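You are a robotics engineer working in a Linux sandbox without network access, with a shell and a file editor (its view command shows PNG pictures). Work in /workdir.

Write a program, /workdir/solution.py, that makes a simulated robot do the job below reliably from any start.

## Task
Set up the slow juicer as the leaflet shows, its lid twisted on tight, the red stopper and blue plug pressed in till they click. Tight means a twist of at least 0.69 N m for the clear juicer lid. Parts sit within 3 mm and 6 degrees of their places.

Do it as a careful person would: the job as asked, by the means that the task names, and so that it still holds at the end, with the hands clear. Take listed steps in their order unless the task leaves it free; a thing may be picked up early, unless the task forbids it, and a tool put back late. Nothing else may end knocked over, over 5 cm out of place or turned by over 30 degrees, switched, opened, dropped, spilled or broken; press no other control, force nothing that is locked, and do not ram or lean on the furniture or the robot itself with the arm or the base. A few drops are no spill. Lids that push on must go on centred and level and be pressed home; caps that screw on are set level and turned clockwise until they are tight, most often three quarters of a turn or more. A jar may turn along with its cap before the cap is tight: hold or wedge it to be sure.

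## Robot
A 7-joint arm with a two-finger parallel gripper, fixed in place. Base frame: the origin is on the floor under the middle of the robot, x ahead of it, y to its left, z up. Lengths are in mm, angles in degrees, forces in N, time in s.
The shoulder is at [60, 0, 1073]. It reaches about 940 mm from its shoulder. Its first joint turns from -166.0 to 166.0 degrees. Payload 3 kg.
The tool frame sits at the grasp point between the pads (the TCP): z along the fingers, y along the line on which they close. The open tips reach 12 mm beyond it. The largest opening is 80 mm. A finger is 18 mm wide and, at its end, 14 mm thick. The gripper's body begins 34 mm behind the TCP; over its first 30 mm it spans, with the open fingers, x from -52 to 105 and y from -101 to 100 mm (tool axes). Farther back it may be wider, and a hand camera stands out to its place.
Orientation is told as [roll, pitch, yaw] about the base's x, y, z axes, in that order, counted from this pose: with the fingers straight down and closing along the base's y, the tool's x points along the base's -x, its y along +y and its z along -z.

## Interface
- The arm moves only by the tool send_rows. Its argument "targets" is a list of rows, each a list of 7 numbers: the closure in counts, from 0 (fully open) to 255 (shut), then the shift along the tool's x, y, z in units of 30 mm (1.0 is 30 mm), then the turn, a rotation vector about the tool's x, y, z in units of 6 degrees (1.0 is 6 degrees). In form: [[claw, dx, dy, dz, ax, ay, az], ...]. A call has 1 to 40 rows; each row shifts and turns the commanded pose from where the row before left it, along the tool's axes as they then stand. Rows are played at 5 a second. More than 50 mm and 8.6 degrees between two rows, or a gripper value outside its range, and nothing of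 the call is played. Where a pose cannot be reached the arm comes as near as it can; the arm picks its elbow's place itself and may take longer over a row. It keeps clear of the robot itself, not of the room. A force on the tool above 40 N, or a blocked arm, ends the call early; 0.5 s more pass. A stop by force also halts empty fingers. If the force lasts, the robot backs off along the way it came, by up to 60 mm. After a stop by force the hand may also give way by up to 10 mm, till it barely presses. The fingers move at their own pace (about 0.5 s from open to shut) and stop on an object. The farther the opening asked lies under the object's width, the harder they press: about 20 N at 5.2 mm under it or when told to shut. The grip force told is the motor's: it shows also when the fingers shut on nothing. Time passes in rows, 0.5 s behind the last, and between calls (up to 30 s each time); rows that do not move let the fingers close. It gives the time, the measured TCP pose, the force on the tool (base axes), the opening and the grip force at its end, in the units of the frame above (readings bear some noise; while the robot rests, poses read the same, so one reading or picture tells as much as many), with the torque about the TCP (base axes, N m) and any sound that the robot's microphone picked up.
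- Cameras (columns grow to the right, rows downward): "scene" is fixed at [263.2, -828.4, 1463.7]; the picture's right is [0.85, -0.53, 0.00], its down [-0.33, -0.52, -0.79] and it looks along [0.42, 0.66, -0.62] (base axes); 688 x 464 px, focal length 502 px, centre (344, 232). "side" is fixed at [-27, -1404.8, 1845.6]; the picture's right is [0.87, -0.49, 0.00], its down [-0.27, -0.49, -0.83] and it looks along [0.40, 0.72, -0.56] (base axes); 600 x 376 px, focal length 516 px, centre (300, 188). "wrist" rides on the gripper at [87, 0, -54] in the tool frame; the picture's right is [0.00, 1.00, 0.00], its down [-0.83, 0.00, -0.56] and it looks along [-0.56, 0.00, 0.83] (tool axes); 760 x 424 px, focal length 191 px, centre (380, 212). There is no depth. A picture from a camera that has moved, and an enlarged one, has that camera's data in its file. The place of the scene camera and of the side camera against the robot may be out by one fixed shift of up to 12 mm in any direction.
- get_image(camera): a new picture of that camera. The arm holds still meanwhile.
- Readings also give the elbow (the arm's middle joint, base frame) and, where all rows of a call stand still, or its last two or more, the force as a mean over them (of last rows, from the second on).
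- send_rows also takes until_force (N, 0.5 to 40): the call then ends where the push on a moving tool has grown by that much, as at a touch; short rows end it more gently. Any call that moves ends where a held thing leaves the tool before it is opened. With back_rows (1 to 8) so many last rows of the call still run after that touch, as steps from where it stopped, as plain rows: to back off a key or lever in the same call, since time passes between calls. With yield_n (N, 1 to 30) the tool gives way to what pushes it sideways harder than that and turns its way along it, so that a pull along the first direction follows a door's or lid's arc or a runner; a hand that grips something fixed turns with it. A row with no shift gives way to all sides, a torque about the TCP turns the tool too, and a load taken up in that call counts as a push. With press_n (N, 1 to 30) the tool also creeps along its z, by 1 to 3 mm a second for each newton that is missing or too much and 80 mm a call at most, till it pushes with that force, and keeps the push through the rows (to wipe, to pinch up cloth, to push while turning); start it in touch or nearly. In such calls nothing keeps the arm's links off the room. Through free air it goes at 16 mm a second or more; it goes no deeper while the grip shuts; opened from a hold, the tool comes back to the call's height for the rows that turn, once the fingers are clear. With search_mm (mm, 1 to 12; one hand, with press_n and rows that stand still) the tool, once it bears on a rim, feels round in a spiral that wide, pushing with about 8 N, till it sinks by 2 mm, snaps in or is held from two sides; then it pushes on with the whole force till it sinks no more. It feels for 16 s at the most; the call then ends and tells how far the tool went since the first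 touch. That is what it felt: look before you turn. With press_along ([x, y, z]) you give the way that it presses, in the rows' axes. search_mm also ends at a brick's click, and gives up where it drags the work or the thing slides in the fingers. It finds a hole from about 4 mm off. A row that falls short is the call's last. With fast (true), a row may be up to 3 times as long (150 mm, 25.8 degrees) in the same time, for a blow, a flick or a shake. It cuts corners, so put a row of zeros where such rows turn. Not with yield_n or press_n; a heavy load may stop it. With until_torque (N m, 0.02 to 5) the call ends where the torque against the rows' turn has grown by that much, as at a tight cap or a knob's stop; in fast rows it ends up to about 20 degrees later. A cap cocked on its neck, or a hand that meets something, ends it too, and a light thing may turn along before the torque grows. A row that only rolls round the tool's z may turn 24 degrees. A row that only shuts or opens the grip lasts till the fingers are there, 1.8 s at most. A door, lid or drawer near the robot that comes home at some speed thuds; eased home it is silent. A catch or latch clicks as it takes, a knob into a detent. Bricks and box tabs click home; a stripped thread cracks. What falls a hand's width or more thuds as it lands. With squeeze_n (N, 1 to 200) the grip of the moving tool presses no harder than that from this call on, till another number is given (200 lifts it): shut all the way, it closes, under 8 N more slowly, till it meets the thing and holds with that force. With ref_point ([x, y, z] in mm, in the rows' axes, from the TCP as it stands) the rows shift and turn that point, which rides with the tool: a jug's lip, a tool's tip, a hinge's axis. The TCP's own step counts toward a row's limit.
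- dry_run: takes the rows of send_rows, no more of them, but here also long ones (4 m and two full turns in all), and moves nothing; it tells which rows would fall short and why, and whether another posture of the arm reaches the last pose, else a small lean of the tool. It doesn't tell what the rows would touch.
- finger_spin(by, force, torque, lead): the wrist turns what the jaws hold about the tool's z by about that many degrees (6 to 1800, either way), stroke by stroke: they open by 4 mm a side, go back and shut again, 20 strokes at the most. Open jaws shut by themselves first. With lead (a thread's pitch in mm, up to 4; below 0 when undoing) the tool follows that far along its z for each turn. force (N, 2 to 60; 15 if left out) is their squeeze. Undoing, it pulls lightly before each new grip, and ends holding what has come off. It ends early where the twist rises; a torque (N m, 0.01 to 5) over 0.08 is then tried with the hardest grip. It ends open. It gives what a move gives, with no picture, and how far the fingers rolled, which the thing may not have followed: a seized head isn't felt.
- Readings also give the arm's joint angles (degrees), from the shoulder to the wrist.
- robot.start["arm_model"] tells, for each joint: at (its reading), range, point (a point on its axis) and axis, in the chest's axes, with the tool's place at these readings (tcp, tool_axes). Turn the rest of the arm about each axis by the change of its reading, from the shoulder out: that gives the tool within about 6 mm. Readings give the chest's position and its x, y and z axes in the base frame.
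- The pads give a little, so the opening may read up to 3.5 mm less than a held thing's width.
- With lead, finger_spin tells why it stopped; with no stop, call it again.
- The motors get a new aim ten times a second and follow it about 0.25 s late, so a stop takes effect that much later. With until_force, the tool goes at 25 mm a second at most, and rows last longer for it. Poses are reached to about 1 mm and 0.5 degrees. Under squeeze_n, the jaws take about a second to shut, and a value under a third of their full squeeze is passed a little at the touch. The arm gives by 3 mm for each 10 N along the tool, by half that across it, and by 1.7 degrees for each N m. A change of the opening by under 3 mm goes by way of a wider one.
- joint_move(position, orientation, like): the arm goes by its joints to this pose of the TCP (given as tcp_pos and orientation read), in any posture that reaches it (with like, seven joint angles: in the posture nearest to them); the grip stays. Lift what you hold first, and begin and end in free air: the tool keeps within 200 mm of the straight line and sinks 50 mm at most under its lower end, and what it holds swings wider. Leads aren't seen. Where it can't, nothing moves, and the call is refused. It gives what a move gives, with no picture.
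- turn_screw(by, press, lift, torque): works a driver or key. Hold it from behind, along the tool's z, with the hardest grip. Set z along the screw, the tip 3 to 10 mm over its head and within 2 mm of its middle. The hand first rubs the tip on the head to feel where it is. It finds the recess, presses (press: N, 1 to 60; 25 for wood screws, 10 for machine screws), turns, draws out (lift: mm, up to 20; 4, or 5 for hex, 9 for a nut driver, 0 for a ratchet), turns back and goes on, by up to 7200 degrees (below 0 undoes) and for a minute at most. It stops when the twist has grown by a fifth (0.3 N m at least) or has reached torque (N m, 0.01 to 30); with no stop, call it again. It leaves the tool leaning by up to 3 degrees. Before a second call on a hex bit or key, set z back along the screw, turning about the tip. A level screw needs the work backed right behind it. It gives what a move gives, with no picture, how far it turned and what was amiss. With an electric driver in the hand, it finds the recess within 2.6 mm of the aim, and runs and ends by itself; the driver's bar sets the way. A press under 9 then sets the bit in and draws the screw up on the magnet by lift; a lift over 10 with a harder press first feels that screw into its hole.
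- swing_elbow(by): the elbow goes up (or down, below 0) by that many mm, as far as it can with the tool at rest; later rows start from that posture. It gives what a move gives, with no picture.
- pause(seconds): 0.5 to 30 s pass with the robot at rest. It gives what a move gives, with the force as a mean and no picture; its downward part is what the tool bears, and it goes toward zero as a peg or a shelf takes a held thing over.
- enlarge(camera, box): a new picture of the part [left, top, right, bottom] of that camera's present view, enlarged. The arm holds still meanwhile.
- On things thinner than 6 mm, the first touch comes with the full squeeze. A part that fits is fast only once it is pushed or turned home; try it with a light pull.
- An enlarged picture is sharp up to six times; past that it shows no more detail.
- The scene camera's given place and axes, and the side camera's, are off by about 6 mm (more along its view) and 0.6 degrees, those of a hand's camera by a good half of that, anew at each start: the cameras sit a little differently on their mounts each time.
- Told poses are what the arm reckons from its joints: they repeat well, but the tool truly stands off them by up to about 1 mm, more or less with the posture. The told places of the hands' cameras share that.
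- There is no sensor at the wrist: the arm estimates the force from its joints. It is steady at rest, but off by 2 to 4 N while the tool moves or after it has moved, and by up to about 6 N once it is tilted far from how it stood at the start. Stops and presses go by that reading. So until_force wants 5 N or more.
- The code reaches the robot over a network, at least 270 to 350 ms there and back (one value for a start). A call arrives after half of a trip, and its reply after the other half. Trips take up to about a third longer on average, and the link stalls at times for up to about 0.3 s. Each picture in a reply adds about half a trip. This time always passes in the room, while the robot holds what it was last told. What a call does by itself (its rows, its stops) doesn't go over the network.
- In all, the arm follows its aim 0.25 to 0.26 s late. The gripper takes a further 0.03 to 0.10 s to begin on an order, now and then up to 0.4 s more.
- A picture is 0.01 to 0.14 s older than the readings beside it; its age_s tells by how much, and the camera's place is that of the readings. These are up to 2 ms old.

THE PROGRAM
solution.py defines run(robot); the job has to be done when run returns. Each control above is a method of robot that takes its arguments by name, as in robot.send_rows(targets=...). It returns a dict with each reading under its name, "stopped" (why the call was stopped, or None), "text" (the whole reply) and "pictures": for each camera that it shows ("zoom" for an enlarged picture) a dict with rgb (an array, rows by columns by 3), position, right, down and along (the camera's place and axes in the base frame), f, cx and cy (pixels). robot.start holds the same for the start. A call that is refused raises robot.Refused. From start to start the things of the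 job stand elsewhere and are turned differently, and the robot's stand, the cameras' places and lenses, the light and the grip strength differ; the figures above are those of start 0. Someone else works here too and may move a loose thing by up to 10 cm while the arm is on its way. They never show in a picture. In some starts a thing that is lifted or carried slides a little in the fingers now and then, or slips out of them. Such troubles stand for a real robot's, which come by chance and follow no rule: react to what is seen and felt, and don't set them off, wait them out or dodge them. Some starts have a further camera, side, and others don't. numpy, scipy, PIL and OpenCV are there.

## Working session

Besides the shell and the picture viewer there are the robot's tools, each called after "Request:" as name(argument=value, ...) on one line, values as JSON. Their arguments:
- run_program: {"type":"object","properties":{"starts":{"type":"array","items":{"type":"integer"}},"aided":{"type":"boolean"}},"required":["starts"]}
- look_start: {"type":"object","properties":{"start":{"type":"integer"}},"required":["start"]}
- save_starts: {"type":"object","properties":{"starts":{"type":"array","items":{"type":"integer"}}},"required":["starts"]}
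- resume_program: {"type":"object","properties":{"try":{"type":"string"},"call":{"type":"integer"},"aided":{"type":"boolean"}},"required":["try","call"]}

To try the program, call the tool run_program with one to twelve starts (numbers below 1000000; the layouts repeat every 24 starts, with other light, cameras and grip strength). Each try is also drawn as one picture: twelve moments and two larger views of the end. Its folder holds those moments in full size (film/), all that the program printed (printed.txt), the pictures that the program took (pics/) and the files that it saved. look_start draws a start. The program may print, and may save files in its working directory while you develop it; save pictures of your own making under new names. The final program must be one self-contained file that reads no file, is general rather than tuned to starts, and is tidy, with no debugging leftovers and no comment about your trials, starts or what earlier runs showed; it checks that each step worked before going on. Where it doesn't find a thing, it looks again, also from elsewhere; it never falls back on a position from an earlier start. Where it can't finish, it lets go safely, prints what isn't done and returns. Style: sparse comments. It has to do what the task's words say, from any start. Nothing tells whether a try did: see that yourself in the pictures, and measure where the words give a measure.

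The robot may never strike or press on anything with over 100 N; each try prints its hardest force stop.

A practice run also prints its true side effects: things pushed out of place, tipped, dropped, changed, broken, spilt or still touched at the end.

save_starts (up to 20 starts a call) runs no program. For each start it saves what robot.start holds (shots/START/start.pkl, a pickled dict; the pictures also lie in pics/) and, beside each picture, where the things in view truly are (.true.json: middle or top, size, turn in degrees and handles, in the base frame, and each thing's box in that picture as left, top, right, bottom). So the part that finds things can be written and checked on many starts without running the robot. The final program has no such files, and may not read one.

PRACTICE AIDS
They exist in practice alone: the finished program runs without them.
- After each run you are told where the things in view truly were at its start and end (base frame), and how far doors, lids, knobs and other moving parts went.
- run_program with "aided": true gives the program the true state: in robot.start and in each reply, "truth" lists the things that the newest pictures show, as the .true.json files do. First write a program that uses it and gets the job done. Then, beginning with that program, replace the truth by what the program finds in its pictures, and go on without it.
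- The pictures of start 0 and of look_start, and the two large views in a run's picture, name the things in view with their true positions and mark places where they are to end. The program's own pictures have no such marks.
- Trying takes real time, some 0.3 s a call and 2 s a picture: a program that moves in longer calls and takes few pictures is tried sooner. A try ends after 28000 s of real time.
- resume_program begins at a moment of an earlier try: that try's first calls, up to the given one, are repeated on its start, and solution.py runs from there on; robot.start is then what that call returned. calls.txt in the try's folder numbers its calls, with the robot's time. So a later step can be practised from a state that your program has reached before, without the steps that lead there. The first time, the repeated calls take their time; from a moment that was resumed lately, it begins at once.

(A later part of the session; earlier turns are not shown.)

```bash
cd /workdir/dev && cat d_view.py e_fit.py
```

```text
# ---------------------------------------------------------------- pictures

def within(values, limits, softness):
    return np.clip(0.5 + np.minimum(values - limits[0], limits[1] - values) / softness, 0, 1)


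class View:
    """One picture with its camera, prepared for edge and colour look-ups."""

    def __init__(self, picture, tool=None, mount=None):
        self.rgb, self.f, self.tool = np.ascontiguousarray(picture["rgb"]), picture["f"], tool
        self.centre = np.array([picture["cx"], picture["cy"]]) - 0.5
        axes = np.array([picture["right"], picture["down"], picture["along"]], float).T
        self.pose = frame(axes, picture["position"]) if tool is None else tool @ mount
        self.error = 8.0 if tool is None else 0.5
        self.limit = np.array(self.rgb.shape[1::-1]) - 1
        self.hand, self.screens, self.maps = [], [], {}
        tone = cv2.GaussianBlur(np.sqrt(self.rgb.astype(np.float32) + 12), (0, 0), 1.0)
        gx, gy = cv2.Scharr(tone, -1, 1, 0) / 32, cv2.Scharr(tone, -1, 0, 1) / 32
        tensor = np.dstack([(gx * gx).sum(2), (gx * gy).sum(2), (gy * gy).sum(2)])
        noise = np.quantile(tensor[::3, ::3, 0] + tensor[::3, ::3, 2], 0.3)
        self.tensor = tensor / np.float32(max(noise, 2e-4))

    @property
    def eye(self):
        return self.pose[:3, 3]

    def project(self, points):
        q = (points - self.eye) @ self.pose[:3, :3]
        depth = np.maximum(q[..., 2], 1e-3)
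        return self.centre + self.f * q[..., :2] / depth[..., None], depth

    def inside(self, pixels, margin=2):
        return ((pixels > margin) & (pixels < self.limit - margin)).all(-1)

    def cells(self, points):
        """Row and column of each point, and whether it is in the picture."""
        pixels = self.project(points)[0]
        at = np.clip(pixels + 0.5, 0, self.limit).astype(int)
        return at[..., 1], at[..., 0], self.inside(pixels)

    def unscreened(self, points):
        free = np.ones(len(points), bool)
        if len(points):
            rays = unit(points - self.eye)
            for shape, pose in self.screens:
                offset = apply(pose, shape.middle) - self.eye
                if norm(np.cross(rays, offset)).min() < shape.size:
                    back = inv(pose)
                    free &= ~shape.hides(apply(back, points), apply(back, self.eye))
        return free

    def colour(self, name):
        """How well each pixel agrees with a colour, from 0 to 1."""
        if "hsv" not in self.maps:
            smooth = cv2.GaussianBlur(self.rgb, (0, 0), 1.0).astype(np.float32)
            hsv = cv2.cvtColor(smooth + 3, cv2.COLOR_RGB2HSV)
            hsv[..., 0], hsv[..., 2] = wrap(hsv[..., 0] - 140) + 140, hsv[..., 2] / np.quantile(hsv[::4, ::4, 2], 0.8)
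            self.maps["hsv"] = hsv.astype(np.float16)
        if name not in self.maps:
            agree = 1.0
            for channel, (limits, softness) in enumerate(zip(COLOURS[name], (6, 0.08, 0.12))):
                if limits:
                    agree = agree * within(self.maps["hsv"][..., channel].astype(np.float32), limits, softness)
            self.maps[name] = agree.astype(np.float16)
        return self.maps[name]

    def edge_distance(self):
        """Pixels to the nearest edge, for each of eight edge directions."""
        if "edges" not in self.maps:
            xx, xy, yy = np.moveaxis(self.tensor, 2, 0)
            size, way = np.minimum(np.hypot(xx - yy, 2 * xy) ** 0.5 * 50, 2e4), np.arctan2(2 * xy, xx - yy) / 2
            edges = cv2.Canny((size * np.cos(way)).astype(np.int16), (size * np.sin(way)).astype(np.int16),
                              130, 220, L2gradient=True) > 0
            gaps = [cv2.distanceTransform(np.uint8(~edges | (np.abs(wrap(way - k * np.pi / 8, np.pi)) > 0.33)),
                                          cv2.DIST_L2, 3) for k in range(8)]
            self.maps["edges"] = np.minimum(gaps, 250).astype(np.float16)
        return self.maps["edges"]

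    def edges(self, shape, pose):
        """The shape's visible edge points: place, pixel, normal in the picture, pixels per mm of shift."""
        points, tangents = shape.edges(apply(inv(pose), self.eye))
        points, tangents = apply(pose, points), tangents @ pose[:3, :3].T
        pixels, depth = self.project(points)
        run = self.project(points + 0.1 * tangents)[0] - pixels
        keep = self.inside(pixels) & (norm(run) * depth / self.f > 0.02) & self.unscreened(points)
        points, pixels, depth, normals = points[keep], pixels[keep], depth[keep], unit(run[keep, ::-1] * [-1, 1])
        slope = np.c_[normals * self.f, -((pixels - self.centre) * normals).sum(1)] / depth[:, None]
        return points, pixels, normals, slope @ self.pose[:3, :3].T

    def crossings(self, pixels, normals, reach):
        """Strength (0 to 1) and exact offset of the picture's edges along each normal."""
        steps = np.arange(-reach - 1, reach + 2)
        at = (pixels[:, None] + steps[:, None] * normals[:, None]).astype(np.float32)
        xx, xy, yy = np.moveaxis(cv2.remap(self.tensor, at, None, cv2.INTER_LINEAR), 2, 0)
        nx, ny = normals[:, :1], normals[:, 1:]
        across = np.maximum(xx * nx * nx + 2 * xy * nx * ny + yy * ny * ny, 0)
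        size = np.sqrt(across)
        low, mid, high = size[:, :-2], size[:, 1:-1], size[:, 2:]
        power = np.maximum(across - 6 * (xx + yy - across), 0)[:, 1:-1]
        strength = np.where((mid > low) & (mid >= high), power / (power + 16), 0)
        return strength, steps[1:-1] + np.clip(0.5 * (low - high) / np.minimum(low + high - 2 * mid, -1e-6), -0.5, 0.5)

    def hues(self, shape, pose, offsets, most=70):
        """Colour agreement, and the share of the shape in view, for each offset of the pose."""
        points, colours = shape.patches(apply(inv(pose), self.eye), most)
        points = apply(pose, points)
        free = self.unscreened(points)
        rows, columns, inside = self.cells(points + offsets[:, None])
        inside = inside & free
        agree = np.zeros(inside.shape)
        for name in set(colours):
            mine = colours == name
            agree[:, mine] = self.colour(name)[rows[:, mine], columns[:, mine]]
        seen = inside.sum(1)
        return (agree * inside).sum(1) / np.maximum(seen, 1), seen / max(len(points), 1)

    def outlines(self, shape, pose, offsets, tolerance, most=80):
        """How nearly the shape's edges lie on picture edges of their direction, for each offset of the pose."""
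        points, _, normals, slope = self.edges(shape, pose)
        if len(points) < 6:
            return np.zeros(len(offsets))
        pick = np.linspace(0, len(points) - 1, min(most, len(points))).astype(int)
        way = np.round(np.arctan2(normals[pick, 1], normals[pick, 0]) * 8 / np.pi).astype(int)
        rows, columns, inside = self.cells(points[pick] + offsets[:, None])
        width = max(tolerance * np.median(norm(slope)), 1.5)
        near, cross = (np.exp(-0.5 * (self.edge_distance()[k % 8, rows, columns].astype(np.float32) / width) ** 2)
                       for k in (way, way + 4))
        return ((near - 0.4 * cross) * inside).sum(1) / (inside.sum(1) + 4)


# ---------------------------------------------------------------- fitting

class Matches:
    """Candidate picture edges for every model edge point, in mm across the edge."""

    def __init__(self, shape, poses, views, reach):
        rows = []
        for number, (pose, view) in enumerate(zip(poses, views)):
            points, pixels, normals, slope = view.edges(shape, pose)
            if len(points) < 8:
                continue
            scale = norm(slope)[:, None]
            strength, offset = view.crossings(pixels, normals, max(3, int(np.ceil(reach * np.median(scale)))))
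            best = np.argsort(-strength * np.exp(-(offset / scale / max(reach, 2)) ** 2), axis=1)[:, :4]
            share = 25 / (len(points) + 40) / np.maximum(1 / scale[:, 0], 0.25) ** 2
            rows.append((points, slope / scale, np.take_along_axis(offset, best, 1) / scale,
                         np.take_along_axis(strength, best, 1), 1 / scale[:, 0], share, np.full(len(points), number)))
        self.found = bool(rows)
        if rows:
            self.points, self.way, self.offset, self.strength, self.pixel, self.share, self.view = map(
                np.concatenate, zip(*rows))

    def jacobian(self, pivot):
        return np.c_[self.way, np.cross(self.points - pivot, self.way)]

    def nearest(self, travel, width):
        """Weight and remaining gap of each point's likeliest edge after it has travelled so far."""
        gap = self.offset - travel[..., None]
        weight = self.strength * np.exp(-0.5 * (gap / np.maximum(width, 0.8 * self.pixel)[:, None]) ** 2)
        best = weight.argmax(-1)[..., None]
        return np.take_along_axis(weight, best, -1)[..., 0], np.take_along_axis(gap, best, -1)[..., 0]

    def solve(self, jacobian, stiffness, rest, reach, tries):
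        """Reweighted least squares from several starts, with a spring toward rest."""
        mean_square = jacobian.T @ jacobian / len(jacobian)
        spread = np.linalg.cholesky(np.linalg.inv(mean_square * 25 / reach ** 2 + stiffness))
        x = np.random.default_rng(0).normal(size=(tries, len(rest))) @ spread.T
        x[0] = 0
        for width in reach * np.array([0.45, 0.35, 0.28, 0.22, 0.2]):
            weight, gap = self.nearest(x @ jacobian.T, width)
            weighted = jacobian.T * (weight * self.share)[:, None]
            force = (weighted @ gap[..., None])[..., 0] + (rest - x) @ stiffness
            x = x + np.linalg.solve(weighted @ jacobian + stiffness, force[..., None])[..., 0]
        gain = self.nearest(x @ jacobian.T, width)[0] @ (self.share * np.maximum(width, self.pixel) ** 2)
        return x[np.argmax(gain - 0.5 * (((x - rest) @ stiffness) * (x - rest)).sum(1))]


def springs(mm, degrees, axes=np.eye(3), lever=(0, 0, 0)):
    """Stiffness of a belief that a pose is right to so many mm and degrees along and about the axes.

    The belief holds at the end of a lever from the shape's middle.
    """
    both = np.kron(np.eye(2), axes)
    both[3:, :3] = np.cross(lever, axes.T).T
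    return both @ np.diag(np.r_[np.ones(3) * mm, np.ones(3) * np.radians(degrees)] ** -2.0) @ both.T


RESTING = springs([2, 2, 0.3], [0.6, 0.6, 4])


class Fit:
    """The pose of a shape that best explains some pictures, with a score from 0 to 1 for each picture."""

    def __init__(self, shape, pose, views, reach=4.0, belief=None):
        belief = springs(15, 30) if belief is None else belief
        guess, slips = pose, np.zeros((len(views), 3))
        self.pose, self.score, self.scores, self.seen = pose, 0.0, np.zeros(len(views)), np.zeros(len(views))
        for round_, width in enumerate((reach, max(reach / 2, 1.5), 1.5)):
            matches = Matches(shape, [moved(pose, s) for s in slips], views, width)
            if not matches.found:
                return
            pivot = apply(pose, shape.middle)
            jacobian = np.hstack([matches.jacobian(pivot)] +
                                 [matches.way * (matches.view == k)[:, None] for k in range(len(views))])
            stiffness = np.diag(np.r_[np.zeros(6), np.repeat([v.error ** -2 for v in views], 3)])
            stiffness[:6, :6] = belief
            if not shape.period:
                stiffness[3:6, 3:6] += 1e6 * np.outer(pose[:3, 2], pose[:3, 2])
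            rest = np.r_[apply(guess, shape.middle) - pivot,
                         Rotation.from_matrix(guess[:3, :3] @ pose[:3, :3].T).as_rotvec(), -slips.ravel()]
            x = matches.solve(jacobian, stiffness, rest, width, (12, 6, 1)[round_])
            pose, slips = twisted(pose, x[:6], pivot), slips + x[6:].reshape(-1, 3)
        weight = matches.nearest(jacobian @ x, 0.4)[0]
        self.pose = pose
        for k, view in enumerate(views):
            mine = weight[matches.view == k]
            if len(mine):
                hue, seen = view.hues(shape, pose, slips[k:k + 1])
                self.scores[k], self.seen[k] = mine.sum() / (len(mine) + 5) * min(1, hue[0] / 0.75), seen[0]
        self.score = float(self.scores @ self.seen / (self.seen.sum() + 0.1))


def sight_base(guess, view):
    """The base's pose as one picture has it."""
    offsets, options = np.vstack([grid(20, 2) + z * EZ for z in (-6, -2, 2, 6)]), []
    for yaw in (-2, 0, 2):
        scores = rough_scores(BASE, guess @ turn(EZ, yaw), offsets, [view], 1.5)
        options += [(scores[k], moved(guess @ turn(EZ, yaw), offsets[k])) for k in np.argsort(-scores)[:3]]
    fits = [Fit(BASE, pose, [view], 4, springs(8, [0.5, 0.5, 3])) for _, pose in sorted(options, key=lambda o: -o[0])[:5]]
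    return max(fits, key=lambda f: f.score)


def calibrate(guess, views):
    """The base's pose and the hand camera's true mount, from pictures of the base taken all round."""
    fits = [sight_base(guess, view) for view in views]
    rows = [fit.score ** 2 * np.c_[np.eye(3, 2), -view.tool[:3, :3], apply(fit.pose, 50 * EZ) - (BOARD + 50) * EZ]
            for fit, view in zip(fits, views)]
    rows = np.vstack(rows + [0.02 * np.eye(3, 6, 2)])
    x = np.linalg.lstsq(rows[:, :5], rows[:, 5], rcond=None)[0]
    base = shift(*x[:2], BOARD) @ turn(EZ, heading(sum(fit.score * fit.pose[:3, 0] for fit in fits)))
    mount, stiffness = moved(MOUNT, x[2:]), np.zeros((12, 12))
    stiffness[:6, :6], stiffness[6:, 6:] = springs([30, 30, 0.01], [0.01, 0.01, 10]), springs(4, 0.4)
    for reach in (3, 3, 2, 1.5, 1.5):
        for view in views:
            view.pose = view.tool @ mount
        matches = Matches(BASE, [base] * len(views), views, reach)
        if not matches.found:
            break
        jacobian = np.c_[matches.jacobian(base[:3, 3]), np.zeros((len(matches.view), 6))]
        for k, view in enumerate(views):
            mine = matches.view == k
            jacobian[mine, 6:] = -matches.jacobian(view.eye)[mine] @ np.kron(np.eye(2), view.tool[:3, :3])
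        rest = np.r_[np.zeros(6), MOUNT[:3, 3] - mount[:3, 3],
                     Rotation.from_matrix(MOUNT[:3, :3] @ mount[:3, :3].T).as_rotvec()]
        x = matches.solve(jacobian, stiffness, rest, reach, 12 if reach > 2 else 1)
        base, mount = twisted(base, x[:6], base[:3, 3]), twisted(mount, x[6:], mount[:3, 3])
    for view in views:
        view.pose = view.tool @ mount
    return base, mount


def rough_scores(shape, pose, offsets, views, tolerance):
    """A quick score of the pose at many offsets; colour first, then edges where the colour agrees."""
    hues, seen = np.transpose([view.hues(shape, pose, offsets, 30) for view in views], (1, 0, 2))
    hue = (hues * seen).sum(0) / (seen.sum(0) + 0.1)
    scores = np.zeros(len(offsets))
    alive = np.flatnonzero(hue > 0.3)
    if len(alive):
        middle = offsets[alive[np.argmin(norm(offsets[alive] - offsets[alive].mean(0)))]]
        for view, weight in zip(views, seen[:, alive]):
            if weight.any():
                scores[alive] += weight * view.outlines(shape, moved(pose, middle), offsets[alive] - middle, tolerance)
    return (scores / (seen.sum(0) + 0.3) + 0.1) * np.minimum(hue / 0.75, 1)


def grid(half, step):
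    ticks = np.arange(-half, half + 1e-6, step)
    return np.stack(np.meshgrid(ticks, ticks, [0.0]), -1).reshape(-1, 3)


def best_spin(shape, pose, views):
    """The pose turned about its own axis to where the pictures agree best."""
    options = [pose @ turn(EZ, a) for a in np.arange(0, shape.period, 4)]
    still = np.zeros((1, 3))

    def worth(option):
        return sum((v.outlines(shape.marks, option, still, 2.0)[0] + 0.3) * v.hues(shape.marks, option, still)[0][0]
                   for v in views)
    return max(options, key=worth) if options else pose


def find_base(views):
    """The base's pose from wide pictures: a big red patch at table height, then its outline."""
    best = None
    for view in views:
        count, _, stats, middles = cv2.connectedComponentsWithStats(np.uint8(view.colour("red") > 0.5))
        for k in 1 + np.argsort(-stats[1:, 4])[:4]:
            ray = view.pose[:3, :3] @ np.r_[(middles[k] - view.centre) / view.f, 1]
            spot = view.eye + ray * (BOARD + 45 - view.eye[2]) / ray[2]
            if ray[2] > 0 or norm(spot - SHOULDER) > 1100:
                continue
            offsets, options = grid(72, 6), []
            for yaw in heading(spot - SHOULDER) - 90 + np.arange(-84, 85, 7):
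                pose = shift(*spot[:2], BOARD) @ turn(EZ, yaw)
                scores = rough_scores(BASE, pose, offsets, [view], 4.0)
                options.append((scores.max(), moved(pose, offsets[scores.argmax()])))
            for _, pose in sorted(options, key=lambda o: -o[0])[:3]:
                fit = Fit(BASE, pose, [view], 7, springs([30, 30, 0.1], [0.1, 0.1, 20]))
                if best is None or fit.score > best.score:
                    best = fit
    return best


def find_leaflet(base, views):
    """The leaflet's pose, somewhere behind the board."""
    offsets, options = grid(140, 7), []
    for yaw in range(-21, 22, 3):
        pose = base @ shift(170, 240, TABLE - BOARD) @ turn(EZ, yaw)
        scores = rough_scores(LEAFLET, pose, offsets, views, 6.0)
        options.append((scores.max(), moved(pose, offsets[scores.argmax()])))
    fits = [Fit(LEAFLET, pose, views, 12, springs([30, 30, 0.1], [0.1, 0.1, 10]))
            for _, pose in sorted(options, key=lambda o: -o[0])[:3]]
    return max(fits, key=lambda f: f.score)


class Bench:
    """The table with the board and the base on it, the parts as last seen, and the grasps that failed on them."""

    def __init__(self, base, leaflet=None, parts=(), failed=()):
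        self.base, self.leaflet, self.parts, self.failed = base, leaflet, dict(parts), dict(failed)

    def changed(self, parts):
        """A copy with some parts elsewhere; None takes a part away."""
        parts = {name: pose for name, pose in {**self.parts, **parts}.items() if pose is not None}
        return Bench(self.base, self.leaflet, parts, self.failed)

    def local(self, points):
        return apply(inv(self.base), points)

    def ground(self, points):
        p = self.local(points)
        return np.where((np.abs(p[..., 0]) < 420) & (np.abs(p[..., 1] + 60) < 170), BOARD, TABLE)

    def things(self, without=()):
        return [(BASE, self.base), (HOLDERS, self.base)] + [
            (SHAPES[name], pose) for name, pose in self.parts.items() if name not in without]

    def screen(self, views, *without, also=()):
        """Tells the views what may hide a thing."""
        for view in views:
            view.screens = [*view.hand, *self.things(without), *also]
            if "base" in without:
                view.screens = [s for s in view.screens if s[0] is not BASE]
        return views

    def stances(self, shape, spot, half, thorough):
        """Ways in which a part may lie near a spot: upright, tipped over an edge of the board, or any way."""
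        x, y, _ = self.local(spot)
        near = half + min(shape.radius, 55)
        edges = [a for a, gap in ((0, x - 420), (90, y - 110), (180, x + 420), (270, y + 230)) if abs(gap) < near]
        tips = [(0, 0)] + [(a, t) for a in edges for t in ((11, 24) if shape.size > 30 else (28,))]
        if thorough:
            tips = [(0, 180)] + [(a, 20) for a in range(0, 360, 45)] + [(a, shape.lying) for a in range(0, 360, 20)]
        return [frame(self.base[:3, :3]) @ turn(EZ, a) @ turn(EY, t) for a, t in tips]

    def search(self, name, views, spots, half, thorough=False):
        """The best fit of a part whose middle is within half (mm) of one of the spots."""
        shape, options = SHAPES[name], []
        core, step = shape.core, min(4.0, shape.size / 5)
        others = self.things([name])
        self.screen(views, name)
        for spot in spots:
            spot = np.r_[spot[:2], BOARD + shape.height / 2]
            facing = [v for v in views if v.inside(v.project(spot + grid(half, half))[0]).mean() > 0.3]
            facing = sorted(facing, key=lambda v: norm(v.eye - spot) / v.f)[:3]
            if not facing or rough_colour(core, spot, half, facing) < 0.25:
                continue
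            for stance in self.stances(core, spot, half, thorough):
                pose = moved(stance, spot - apply(stance, shape.middle))
                offsets, cloud = grid(half, step), apply(pose, core.hull)
                feet = cloud[cloud[:, 2] < cloud[:, 2].min() + 25][::2]
                offsets[:, 2] = (self.ground(feet + offsets[:, None]) - feet[:, 2]).max(1)
                scores = rough_scores(core, pose, offsets, facing, 0.6 * step)
                for k in np.argsort(-scores)[:12]:
                    option = moved(pose, offsets[k])
                    if scores[k] > 0.1 and not overlaps(core, option, others):
                        options.append((scores[k], option, facing))
                        break
        fits = [Fit(core, pose, facing, 1.2 * step + 1)
                for _, pose, facing in sorted(options, key=lambda o: -o[0])[:20 if thorough else 6]]
        fits = [f for f in fits if self.rests(core, f.pose) and not overlaps(core, f.pose, others)]
        if not fits:
            return None
        pose = max(fits, key=lambda f: f.score).pose
        views = [v for v in views if v.inside(v.project(apply(pose, shape.middle))[0], -20)]
        return self.settle(shape, Fit(shape, best_spin(shape, pose, views), views, 3), views)

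    def settle(self, shape, fit, views):
        """The fit stood upright on the board or the table, if it is nearly so and the pictures agree."""
        middle, axis = apply(fit.pose, shape.middle), fit.pose[:3, 2]
        foot = np.r_[middle[:2], self.ground(middle)]
        if angle(axis, EZ) > 9 or abs(middle[2] - shape.height / 2 - foot[2]) > 8:
            return fit
        ray = middle - views[-1].eye
        foot += ray * [1, 1, 0] * np.clip((foot[2] + shape.height / 2 - middle[2]) / min(ray[2], -1), -0.05, 0.05)
        upright = Fit(shape, frame((swing(axis, EZ) @ fit.pose)[:3, :3], foot), views, 3, RESTING)
        return upright if upright.score > 0.88 * fit.score else fit

    def rests(self, shape, pose):
        cloud = apply(pose, shape.hull)
        return -7 < (cloud[:, 2] - self.ground(cloud)).min() < 14


def rough_colour(shape, spot, half, views):
    """The most of a shape's main colour that the views show in a patch of its size near a spot."""
    points = spot + grid(half + 12, 4)
    side = int(round(np.sqrt(len(points))))
    best = 0.0
    for view in views:
        rows, columns, inside = view.cells(points)
        patch = (view.colour(shape.main_colour)[rows, columns] * inside).astype(np.float32).reshape(side, side)
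        best = max(best, cv2.blur(patch, (3, 3)).max())
    return best


def overlaps(shape, pose, others):
    middle = apply(pose, shape.middle)
    for other, at in others:
        if other is not HOLDERS and norm(apply(at, other.middle) - middle) < shape.size + other.size:
            points = apply(inv(at) @ pose, shape.hull)
            if (other.distance(points) < -3).mean() > 0.05 or other.distance(apply(inv(at), [middle]))[0] < 0:
                return True
            if other is not BASE and norm((apply(at, other.middle) - middle)[:2]) < 0.7 * other.core.radius:
                return True
    return False
```

```bash
cd /workdir/dev && cat f_arm.py g_plan.py
```

```text
# ---------------------------------------------------------------- the arm

DOWN = frame(np.diag([-1.0, 1.0, -1.0]))
MOUNT = frame(np.array([[0, 1, 0], [-0.8272, 0, -0.5619], [-0.5619, 0, 0.8272]]).T, (87, 0, -53))
SHOULDER = np.array([60.0, 0.0, 1073.0])
UPPER_ARM, FOREARM, WRIST_OFFSET, WRIST_TO_TCP = 326.6, 392.8, 88.0, 207.0


def posture(tools):
    """Stretch (mm), the three wrist angles, and wrist and elbow places for tool poses, with the elbow up."""
    z = tools[..., :3, 2]
    hub = tools[..., :3, 3] - WRIST_TO_TCP * z - SHOULDER
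    forearm = unit(hub * [1, 1, 0])
    level = np.cross(EZ, forearm)
    for _ in range(8):
        hinge, along = unit(np.cross(forearm, z)), (forearm * z).sum(-1, keepdims=True)
        side = np.where(((hinge * level).sum(-1, keepdims=True) < -0.3) & (along > 0.87), -1, 1)
        link = side * unit(forearm - along * z)
        wrist = hub - WRIST_OFFSET * link
        stretch, out = norm(wrist), unit(wrist * [1, 1, 0])
        cos = (stretch ** 2 + FOREARM ** 2 - UPPER_ARM ** 2) / (2 * stretch * FOREARM)
        pitch = (np.arcsin(wrist[..., 2] / stretch) - np.arccos(np.clip(cos, -1, 1)))[..., None]
        forearm = unit(forearm + out * np.cos(pitch - 0.2116) + EZ * np.sin(pitch - 0.2116))
    hinge, level = side * unit(np.cross(forearm, z)), np.cross(EZ, out)
    roll = np.degrees(np.arctan2((np.cross(level, hinge) * forearm).sum(-1), (level * hinge).sum(-1)))
    bend = side[..., 0] * np.degrees(np.arccos(np.clip((forearm * z).sum(-1), -1, 1)))
    spin = np.degrees(np.arctan2((link * tools[..., :3, 1]).sum(-1), -(link * tools[..., :3, 0]).sum(-1)))
    elbow = wrist - FOREARM * (out * np.cos(pitch) + EZ * np.sin(pitch))
    return stretch, roll, bend, wrap(spin + 45) - 45, wrist + SHOULDER, elbow + SHOULDER


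def strain(tools):
    """0 for an easy posture, 1 at the limit of what the arm does well."""
    stretch, roll, bend, spin, _, _ = posture(tools)
    return np.max([(stretch - 660) / 56, (330 - stretch) / 80, (np.abs(roll) - 60) / 50,
                   np.maximum((40 - bend) / 55, 0) ** 0.6, (np.abs(spin + 45) - 120) / 34], axis=0)


def aimed(position, yaw, lean=(0, 0)):
    """A tool pose: fingers down, turned by yaw, then their tips swung toward lean (x, y in degrees)."""
    tip = Rotation.from_rotvec(np.radians([lean[1], -lean[0], 0])).as_matrix()
    return frame(tip @ (turn(EZ, yaw) @ DOWN)[:3, :3], position)


def attitude(tool):
    """Yaw, counted on the side that the wrist can turn through, and lean of a tool pose."""
    z = tool[:3, 2]
    upright = swing(z, -EZ) @ tool
    outward = heading(tool[:3, 3] - SHOULDER)
    _, roll, _, spin, _, _ = posture(tool)
    near = outward - spin - roll * 0.85
    return near + wrap(heading(-upright[:3, 0]) - near), unit(z[:2]) * angle(z, -EZ)


def between(a, b, step=40.0, degrees=8.0):
    """Poses along the straight way from a to b, without a."""
    (yaw_a, lean_a), (yaw_b, lean_b) = attitude(a), attitude(b)
    if turn_between(a, b) < 20:
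        yaw_b = yaw_a + wrap(yaw_b - yaw_a)
    yawed, leaned = abs(yaw_b - yaw_a), norm(lean_b - lean_a)
    skew = np.sin(np.radians(max(norm(lean_a), norm(lean_b))))
    swept = np.sqrt(yawed ** 2 + leaned ** 2 + 2 * skew * yawed * leaned)
    count = int(max(1, np.ceil(norm(b[:3, 3] - a[:3, 3]) / step), np.ceil(swept / degrees)))
    return [aimed(a[:3, 3] + s * (b[:3, 3] - a[:3, 3]), yaw_a + s * (yaw_b - yaw_a), lean_a + s * (lean_b - lean_a))
            for s in np.arange(1, count + 1) / count]


class Arm:
    def __init__(self, robot):
        self.robot, self.claw, self.mount, self.heard = robot, 0.0, MOUNT, ""
        self.note(robot.start)

    def note(self, reply):
        """Takes over the readings of a reply; False if something stopped the call."""
        self.reply = reply
        dbg_reply(self, reply)  #D
        self.tool = frame(Rotation.from_euler("xyz", reply["orientation"], degrees=True).as_matrix(),
                          reply["tcp_pos"]) @ DOWN
        self.force, self.width = np.array(reply["ft_force"]), reply["grip_width"]
        self.heard += str(reply.get("heard") or "")
        return not reply["stopped"]

    def play(self, steps, **options):
        """Plays steps (shift in mm and turn in degrees, tool axes) on from the commanded pose."""
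        rows = [[self.claw, *map(float, np.divide(step, [30, 30, 30, 6, 6, 6]))] for step in steps]
        return self.note(self.robot.send_rows(targets=rows, **options))

    def follow(self, poses, **options):
        for first in range(0, len(poses), 40):
            steps = [inv(a) @ b for a, b in zip([self.tool, *poses[first:]], poses[first:first + 40])]
            if not self.play([[*s[:3, 3], *Rotation.from_matrix(s[:3, :3]).as_rotvec(degrees=True)] for s in steps],
                             **options):
                return False
        return True

    def go(self, goal, step=40.0, **options):
        return self.follow(between(self.tool, goal, step, min(8.0, step)), **options)

    def nudge(self, offset, count=1):
        """Shifts the commanded pose (base axes), whether or not the tool has kept up with it."""
        return self.play([[*offset @ self.tool[:3, :3] / count, 0, 0, 0]] * count)

    def feel(self, goal, step, force, slack):
        """Moves until a touch, and on with more force if that came early; gives the mm still to go."""
        for limit in (force, force + 4):
            self.go(goal, step, until_force=limit)
            left = norm(goal[:3, 3] - self.tool[:3, 3])
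            if left < slack:
                break
        return left

    def straighten(self):
        """Brings the arm back to its elbow-up posture with the tool where it is."""
        _, roll, bend, spin, wrist, elbow = posture(self.tool)
        joints, outward = self.reply["joint angles"], heading(wrist - SHOULDER)
        if abs(joints[4] - roll) > 70 or abs(joints[0] - outward) > 25:
            pitch = 90 - angle(elbow - SHOULDER, (wrist - SHOULDER) * [1, 1, 0])
            like = [outward, pitch - 14.6, 0, joints[3], float(roll), float(bend), float(spin)]
            with contextlib.suppress(self.robot.Refused):
                self.note(self.robot.joint_move(position=self.reply["tcp_pos"], orientation=self.reply["orientation"],
                                                like=like))
        if norm(self.reply["elbow"] - elbow) > 70:
            with contextlib.suppress(self.robot.Refused):
                self.note(self.robot.swing_elbow(by=float(max(elbow[2] - self.reply["elbow"][2], 10))))

    def set_claw(self, opening):
        self.claw = float(np.clip(255 * (1 - opening / 80), 0, 255))

    def grip(self, opening, **options):
        self.set_claw(opening)
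        self.follow([self.tool], **options)

    def look(self, points=None):
        """A picture from the hand camera, enlarged on the points."""
        box = [141, 0, 619, 267]
        if points is not None:
            q = apply(inv(self.tool @ self.mount), points)
            pixels = np.clip([380, 212] + 191 * q[:, :2] / np.maximum(q[:, 2:], 10), 0, [760, 424])
            zoom = np.clip((np.array([760, 424]) / (np.ptp(pixels, axis=0) + 8)).min(), 1, 6)
            half = np.array([380, 212]) / zoom
            middle = np.clip((pixels.min(0) + pixels.max(0)) / 2, half, [760, 424] - half)
            box = [int(round(v)) for v in (*middle - half, *middle + half)]
        return View(self.robot.enlarge(camera="wrist", box=box)["pictures"]["zoom"], self.tool, self.mount)


# ---------------------------------------------------------------- grips and clearance

class Part:
    """How a part is held and where it goes.

    It is gripped at a radius where it is width wide; each grip is a height on the part and how far that point lies
    ahead of the TCP. It sits at seat in the frame of its host and first meets that entry mm higher. Its fits
    score about usual. A tight part is let go proud mm over its seat and then pressed home.
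    """

    def __init__(self, radius, width, grips, host, seat, entry, usual, proud=0, clicks=False):
        self.radius, self.width, self.grips, self.usual = radius, width, grips, usual
        self.host, self.seat, self.entry, self.proud, self.clicks = host, shift(*seat), entry, proud, clicks


PARTS = {
    "juice beaker": Part(0, 57, ((47, 2), (47, 7)), "base", (-101, 0, 8), 4, 0.45),
    "pulp beaker": Part(0, 57, ((47, 2), (47, 7)), "base", (101, 0, 8), 4, 0.6),
    "sieve": Part(0, 59, ((24, 5), (24, 7.5), (24, 10)), "juice beaker", (0, 0, 40), 18, 0.65),
    "drum": Part(53, 4, ((44, 2), (50, 6.5)), "base", (0, 0, 80), 36, 0.47),
    "stopper": Part(0, 18, ((18, 5), (18, 7), (18, 9.5), (21, 7)), "drum", (-88, 0, 34), 8, 0.6, 4, True),
    "plug": Part(0, 24, ((18, 5), (18, 7), (18, 9.5), (21, 7)), "drum", (86, 0, 34), 8, 0.6, 4, True),
    "seal": Part(0, 34, ((10, 4), (10, 6), (10, 8), (10, 10)), "base", (0, 0, 86), 50, 0.6, 12),
    "wiper": Part(47.2, 5.3, ((59, 4.5), (59, 7.5)), "drum", (0, 0, 6), 50, 0.6),
    "strainer": Part(41.8, 3.8, ((71, 6.5), (71, 9)), "drum", (0, 0, 6), 64, 0.58),
    "auger": Part(0, 24, ((77, 2), (77, 7)), "base", (0, 0, 98), 64, 0.48),
    "lid": Part(0, 48, ((82, 2), (82, 7)), "drum", (0, 0, 48.3), 48, 0.4),
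    "hopper": Part(43.9, 4, ((37, 6.5), (37, 9), (39, 9)), "lid", (0, 0, 82), 14, 0.52),
    "pusher": Part(0, 26, ((68, 2), (68, 7)), "hopper", (0, 0, -20), 62, 0.55),
    "brush": Part(0, 12, ((66, 2), (66, 6), (66, 9), (61, 11.2), (59, 13.2)), "base", (68, -54, 8), 26, 0.45),
}
SPINS = np.array([turn(EZ, a) for a in range(0, 360, 10)])


def hand_boxes(opening, shut=80):
    """Corners of the hand's boxes on its +y side: the finger on its way to shut, then body, camera and wrist."""
    y, inner = opening / 2, min(opening, shut) / 2
    return np.array([[(-9, inner, -7), (9, y + 14, 12)], [(-10, inner, -21), (10, y + 20, -7)],
                     [(-11, inner, -34), (11, y + 26, -21)], [(-24, 0, -60), (24, 101, -34)],
                     [(-32, 0, -130), (32, 103, -60)], [(73, 0, -85), (110, 17, -36)],
                     [(-54, 0, -100), (90, 17, -52)], [(-48, 0, -290), (48, 48, -130)]], float)


def hand_shape(opening):
    return Shape(*(Block(None, low * [1, side, 1], high * [1, side, 1])
                   for low, high in hand_boxes(opening)[:4] for side in (-1, 1)), step=30)


def box_corners(box, poses):
    corners = np.array([(x, side * y, z) for x in box[:, 0] for y in box[:, 1] for z in box[:, 2] for side in (-1, 1)])
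    return corners @ poses[:, :3, :3].transpose(0, 2, 1) + poses[:, None, :3, 3]


def near(points, spots, reach):
    low, high = spots.reshape(-1, 3).min(0) - reach, spots.reshape(-1, 3).max(0) + reach
    return points[((points > low) & (points < high)).all(1)]


def box_gaps(boxes, poses, points, reach=26):
    """For each pose and box, the distance to the nearest point, up to reach; the boxes are mirrored in y."""
    gaps, back = np.full((len(poses), len(boxes)), float(reach)), inv(poses).astype(np.float32)
    for k, box in enumerate(boxes.astype(np.float32)):
        close = near(points, box_corners(box, poses), reach).astype(np.float32)
        if len(close):
            local = back[:, :3, :3] @ close.T + back[:, :3, 3:]
            local[:, 1] = np.abs(local[:, 1])
            local -= np.clip(local, box[0, :, None], box[1, :, None])
            gaps[:, k] = np.minimum(np.sqrt(np.einsum("nip,nip->np", local, local).min(1)), reach)
    return gaps


class Room:
    """The free space round the things on the bench, the named part left out."""

    def __init__(self, bench, name=None):
        self.bench = bench
        things = bench.things([name]) + [(LEAFLET, bench.leaflet)]
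        points = np.vstack([apply(pose, shape.cloud) for shape, pose in things])
        cells = np.round(points / 3.5).astype(int) @ [1, 10 ** 3, 10 ** 6]
        self.points = points[np.unique(cells, return_index=True)[1]]

    def headroom(self, points):
        """Distance of points from the board, the table, and the leaflet with its stand."""
        x, y, z = np.moveaxis(self.bench.local(points), -1, 0)
        board = np.max([np.abs(x) - 420, np.abs(y + 60) - 170, z], axis=0)
        u, v, w = np.moveaxis(apply(inv(self.bench.leaflet), points), -1, 0)
        leaflet = np.max([np.abs(u) - 210, 0.5 * w - 0.866 * v, w - 260], axis=0) - 6
        return np.min([board, z + BOARD - TABLE, leaflet], axis=0)

    def gaps(self, tools, opening, shut=80):
        """Clearance of each of the hand's boxes, and of the arm behind it, for each tool pose."""
        boxes = hand_boxes(opening, shut)
        corners = np.stack([box_corners(box, tools) for box in boxes], 1)
        hand = np.minimum(box_gaps(boxes, tools, self.points), self.headroom(corners).min(2))
        wrist, elbow = posture(tools)[4:]
        links = wrist[:, None] + np.array([0, 0.2, 0.4, 0.6])[:, None] * (elbow - wrist)[:, None]
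        arm, points = self.headroom(links).min(1), near(self.points, links, 110)[::4]
        if len(points):
            arm = np.minimum(arm, norm(links[:, :, None] - points).min((1, 2)))
        return np.c_[hand, arm - 70]

    def spins(self, shape, goal, final):
        """The spins in which a part may stand at a goal: those of its symmetry, or all that leave it free."""
        if final or not shape.marks:
            return range(0, len(SPINS), shape.period // 10 or 1)
        close = near(self.points, goal[:3, 3], shape.size + 50)
        return [k for k, spin in enumerate(SPINS) if (shape.distance(apply(inv(goal @ spin), close)) > 12).all()]

    def cost(self, tools, width, opening, offsets):
        """The cost of working at each tool pose, passing through the offsets (base axes) from it."""
        path = np.repeat(tools[:, None], offsets.shape[1], 1)
        path[..., :3, 3] += offsets
        effort = strain(path).max(1)
        lean = np.degrees(np.arccos(np.clip(-tools[:, 2, 2], -1, 1)))
        cost = np.where((effort < 1) & (lean < 84), 3 * effort ** 2 + 6 * effort ** 6 + (lean / 45) ** 2, np.inf)
        alive = np.flatnonzero(cost < np.inf)
        if len(alive):
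            gaps = self.gaps(path[alive].reshape(-1, 4, 4), opening, width)
            gaps = gaps.reshape(len(alive), offsets.shape[1], -1).min(1)
            crowding = 2 * np.exp(-gaps / [2, 3, 3, 6, 8, 8, 8, 10, 15]).sum(1) + 6 * np.exp(-gaps[:, 3:] / 2).sum(1)
            cost[alive] += np.where((gaps > [0.6, 1, 1, 1, 1, 1.5, 1.5, 3, 5]).all(1), crowding, np.inf)
        return cost


def ways_in(tools):
    """Offsets that the hand passes when it comes along its fingers and leaves upward."""
    return np.stack([-back * tools[:, :3, 2] + up * EZ for back, up in ((0, 0), (22, 0), (45, 0), (0, 35), (45, 60))], 1)


class Hold:
    """A tool pose in a part's frame, the part's width between the fingers, and how poor a grip that is."""

    def __init__(self, pose, width, cost=0.0):
        self.pose, self.width, self.cost = pose, width, cost


@functools.cache
def holds(name):
    """The ways to hold a part, best first."""
    part, shape, found = PARTS[name], SHAPES[name], []
    for flip in (0, 180) if part.radius else (0,):
        for lean in (0, 10, -10, 20, -20, 32, -32, 45, -45, 60, -60, 80, -80, 100, -100, 125, -125, 150, -150, 180):
            for height, depth in part.grips:
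                pose = shift(0, part.radius, height) @ DOWN @ turn(EZ, flip) @ turn(EY, lean) @ shift(z=-depth)
                gaps = box_gaps(hand_boxes(part.width + 8), pose[None], shape.cloud)[0]
                end_on = name == "brush" and angle(apply(pose, MOUNT[:3, 3]) - height * EZ, EZ) < 30
                if gaps[0] > 0.4 and gaps[1:3].min() > 1 and gaps[3:].min() > 4:
                    found.append(Hold(pose, part.width,
                                      min(abs(lean) / 25, 3) + 0.3 * (depth - part.grips[0][1]) + 4 * end_on))
    for side, depth in ((90, 5), (-90, 5), (90, 8), (-90, 8)) if part.clicks else ():
        found.append(Hold(shift(*shape.middle) @ turn(EX, side) @ shift(z=-depth), shape.height, 4 + 0.3 * depth))
    return sorted(found, key=lambda hold: hold.cost)


class Move:
    """A part, a hold on it, the opening to come with, and the pose in which it is to be let go."""

    def __init__(self, cost=np.inf, name=None, hold=None, opening=80, goal=None, final=False):
        self.cost, self.name, self.hold, self.opening, self.goal, self.final = cost, name, hold, opening, goal, final

    def plus(self, cost):
        return Move(self.cost + cost, self.name, self.hold, self.opening, self.goal, self.final)


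def cheapest(*moves):
    return min(moves, key=lambda move: move.cost)


def seat_of(bench, name):
    part = PARTS[name]
    return (bench.base if part.host == "base" else bench.parts[part.host]) @ part.seat


def drop_costs(room, name, hold, goal, final):
    """The cost of letting a part go at the goal, for each spin of the hold about the part's axis."""
    part = PARTS[name]
    drops = moved(goal, final * max(part.proud - 4, 0) * EZ) @ SPINS @ hold.pose
    if final and part.clicks and apply(hold.pose, [(-9, 0, 12), (9, 0, 12)])[:, 2].min() < 8:
        return np.full(len(SPINS), np.inf)
    rise = np.tile([0, 0, part.entry * final + 15], (len(drops), 1, 1))
    return room.cost(drops, hold.width, hold.width + 8, np.concatenate([ways_in(drops), rise], 1))


def plan_move(bench, name, goals=None):
    """The best single move of a part to its seat, or else to one of the goals."""
    room, final, best = Room(bench, name), goals is None, Move()
    shape = SHAPES[name]
    goals = [(goal, room.spins(shape, goal, final)) for goal in ([seat_of(bench, name)] if final else goals)]
    for hold in holds(name):
        if hold.cost > best.cost:
            break
        picks, openings = bench.parts[name] @ SPINS @ hold.pose, (min(hold.width + 18, 80), hold.width + 8)
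        taking = hold.cost + np.array([room.cost(picks, hold.width, opening, ways_in(picks)) + 1.5 * k
                                       for k, opening in enumerate(openings)])
        if shape.marks:
            taking[:, box_gaps(hand_boxes(openings[0]), SPINS @ hold.pose, shape.marks.cloud).min(1) < 0.4] = np.inf
        for failed in bench.failed.get(name, ()):
            taking += 4 * (np.einsum("nij,ij->n", picks[:, :3, :3], failed[:3, :3]) > 2.85)
        for goal, spins in goals:
            if taking.min() >= best.cost:
                break
            leaving = drop_costs(room, name, hold, goal, final)
            for k in spins:
                total = taking + np.roll(leaving, -k)
                wide, spin = np.unravel_index(total.argmin(), total.shape)
                best = cheapest(best, Move(total[wide, spin], name, Hold(SPINS[spin] @ hold.pose, hold.width),
                                           openings[wide], goal @ SPINS[k], final))
    return best


def plan_drop(bench, name, hold, goals=None):
    """The best way to let go of a part that is in the hand: at its seat, or else at one of the goals."""
    room, final, best = Room(bench, name), goals is None, Move()
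    for goal in [seat_of(bench, name)] if final else goals:
        costs = drop_costs(room, name, hold, goal, final)
        for k in room.spins(SHAPES[name], goal, final):
            best = cheapest(best, Move(costs[k], name, hold, 80, goal @ SPINS[k], final))
    return best


def open_spots(bench, name):
    """Two roomy, level places where a part can be stood; the brush, which cannot stand, lies there."""
    radius = SHAPES[name].size if name == "brush" else SHAPES[name].core.radius
    spots = apply(bench.base, [(x, y, 0) for x in range(-500, 501, 20) for y in range(-220, 201, 20)])
    rim = spots[:, None] + ring(radius + 12, 12)
    level, reach = bench.ground(rim), norm((spots - SHOULDER)[:, :2])
    room = Room(bench, name)
    space = np.array([norm(room.points[::3, :2] - spot[:2]).min() for spot in spots]) - radius
    worth = np.minimum(space, 110) - 0.03 * norm(spots - bench.parts[name][:3, 3])
    worth -= 0.4 * np.maximum(np.abs(reach - 570) - 110, 0)
    worth -= 1000 * ((np.ptp(level, axis=1) > 0) | (room.headroom(spots + 40 * EZ) < 30)) + 500 * (space < 20)
    first = worth.argmax()
    second = np.where(norm(spots - spots[first]) > 120, worth, -np.inf).argmax()
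    chosen = (first, second) if worth[second] > -300 else (first,)
    poses = [frame(bench.base[:3, :3], (*spots[k, :2], level[k, 0])) for k in chosen]
    return laid_down(name, poses, (-100, -130, -70)) if name == "brush" else poses


def laid_down(name, spots, ways=(-80, 0, 80)):
    """Poses of a part lying on its side at the spots, its top turned so many degrees from outward."""
    shape, poses = SHAPES[name], []
    for spot in spots:
        for way in ways:
            pose = turn(EZ, heading(spot[:3, 3] - SHOULDER) + way) @ turn(EY, shape.lying) @ shift(*-shape.middle)
            poses.append(moved(pose, spot[:3, 3] - apply(pose, shape.hull)[:, 2].min() * EZ))
    return poses


def plan_aside(bench, name, movable, depth=2):
    """The first move toward standing a part in the open, if need be after turning it or clearing its neighbours."""
    spots = open_spots(bench, name)
    best = plan_move(bench, name, spots).plus(12 * (name == "brush"))
    if best.cost > 22 and bench.parts[name][2, 2] < 0.5 and name != "brush":
        best = cheapest(best, plan_move(bench, name, laid_down(name, spots)).plus(12))
    for other in movable if depth and best.cost > 8 else ():
        apart = norm((bench.parts[other] - bench.parts[name])[:2, 3]) - SHAPES[other].core.radius
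        if other != name and apart < 115 and SHAPES[other].height > 35:
            rest = [n for n in movable if n != other]
            after = plan_aside(bench.changed({other: None}), name, rest, depth - 1).cost + 3
            if after < best.cost:
                best = cheapest(best, plan_aside(bench, other, [n for n in rest if n != name], 0).plus(after))
    return best


def plan_next(bench, name, loose):
    """The next move toward seating a part."""
    movable = [n for n in loose if n in bench.parts]
    if name in ("juice beaker", "pulp beaker", "drum"):
        future = bench.changed({name: seat_of(bench, name)})
        for later in movable:
            if later not in (name, "brush") and norm((bench.parts[later] - future.parts[name])[:2, 3]) < 170:
                then = plan_aside(future, later, [n for n in movable if n != name]).cost
                if then > 8:
                    now = plan_aside(bench, later, movable)
                    if now.cost + 3 < then:
                        return now
    best = plan_move(bench, name)
    if best.cost < 7:
        return best
    ideal = plan_move(bench.changed({name: open_spots(bench, name)[0]}), name).cost
    if best.cost > ideal + 5:
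        best = cheapest(best, plan_aside(bench, name, movable).plus(ideal + 4))
    return best


def within_reach(tool, least_bend=-15):
    """The pose, drawn toward or away from the shoulder until the arm holds it with ease."""
    for _ in range(40):
        stretch, _, bend, _, _, _ = posture(tool)
        if 280 < stretch < 706 and bend > least_bend:
            break
        tool = moved(tool, (-8 if stretch >= 706 else 8) * unit((tool[:3, 3] - SHOULDER) * [1, 1, 0]))
    return tool


def plan_route(start, goal, room, opening, load=None):
    """Poses that rise, cross above everything and sink to the goal; load is a held shape and its pose in the hand."""
    best, level = None, max(start[2, 3], goal[2, 3])
    for height in level + np.arange(0, 300, 25):
        a, b = (within_reach(moved(p, (height - p[2, 3]) * EZ)) if height > p[2, 3] else p for p in (start, goal))
        crossing, least_bend = np.array([a, *between(a, b)]), min(22, posture(a)[2], posture(b)[2]) - 2
        crossing[1:-1] = np.reshape([within_reach(p, least_bend) for p in crossing[1:-1]], (-1, 4, 4))
        gap = room.gaps(crossing, opening).min()
        if load:
            shape, pose = load
            low, high = shape.hull.min(0), shape.hull.max(0)
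            box = np.array([[low * [1, 0, 1], high]])
            carried = crossing @ pose
            gap = min(gap, box_gaps(box, carried, room.points).min(),
                      min(room.headroom(apply(p, shape.hull)).min() for p in carried))
        if best is None or gap > best[0] + 3:
            best = gap, crossing
        if gap > 25:
            break
    path = [start]
    for pose in [*best[1], goal]:
        if norm(pose[:3, 3] - path[-1][:3, 3]) > 0.01 or turn_between(pose, path[-1]) > 0.01:
            path += between(path[-1], pose, 45.0, 8.4)
    return path[1:]
```

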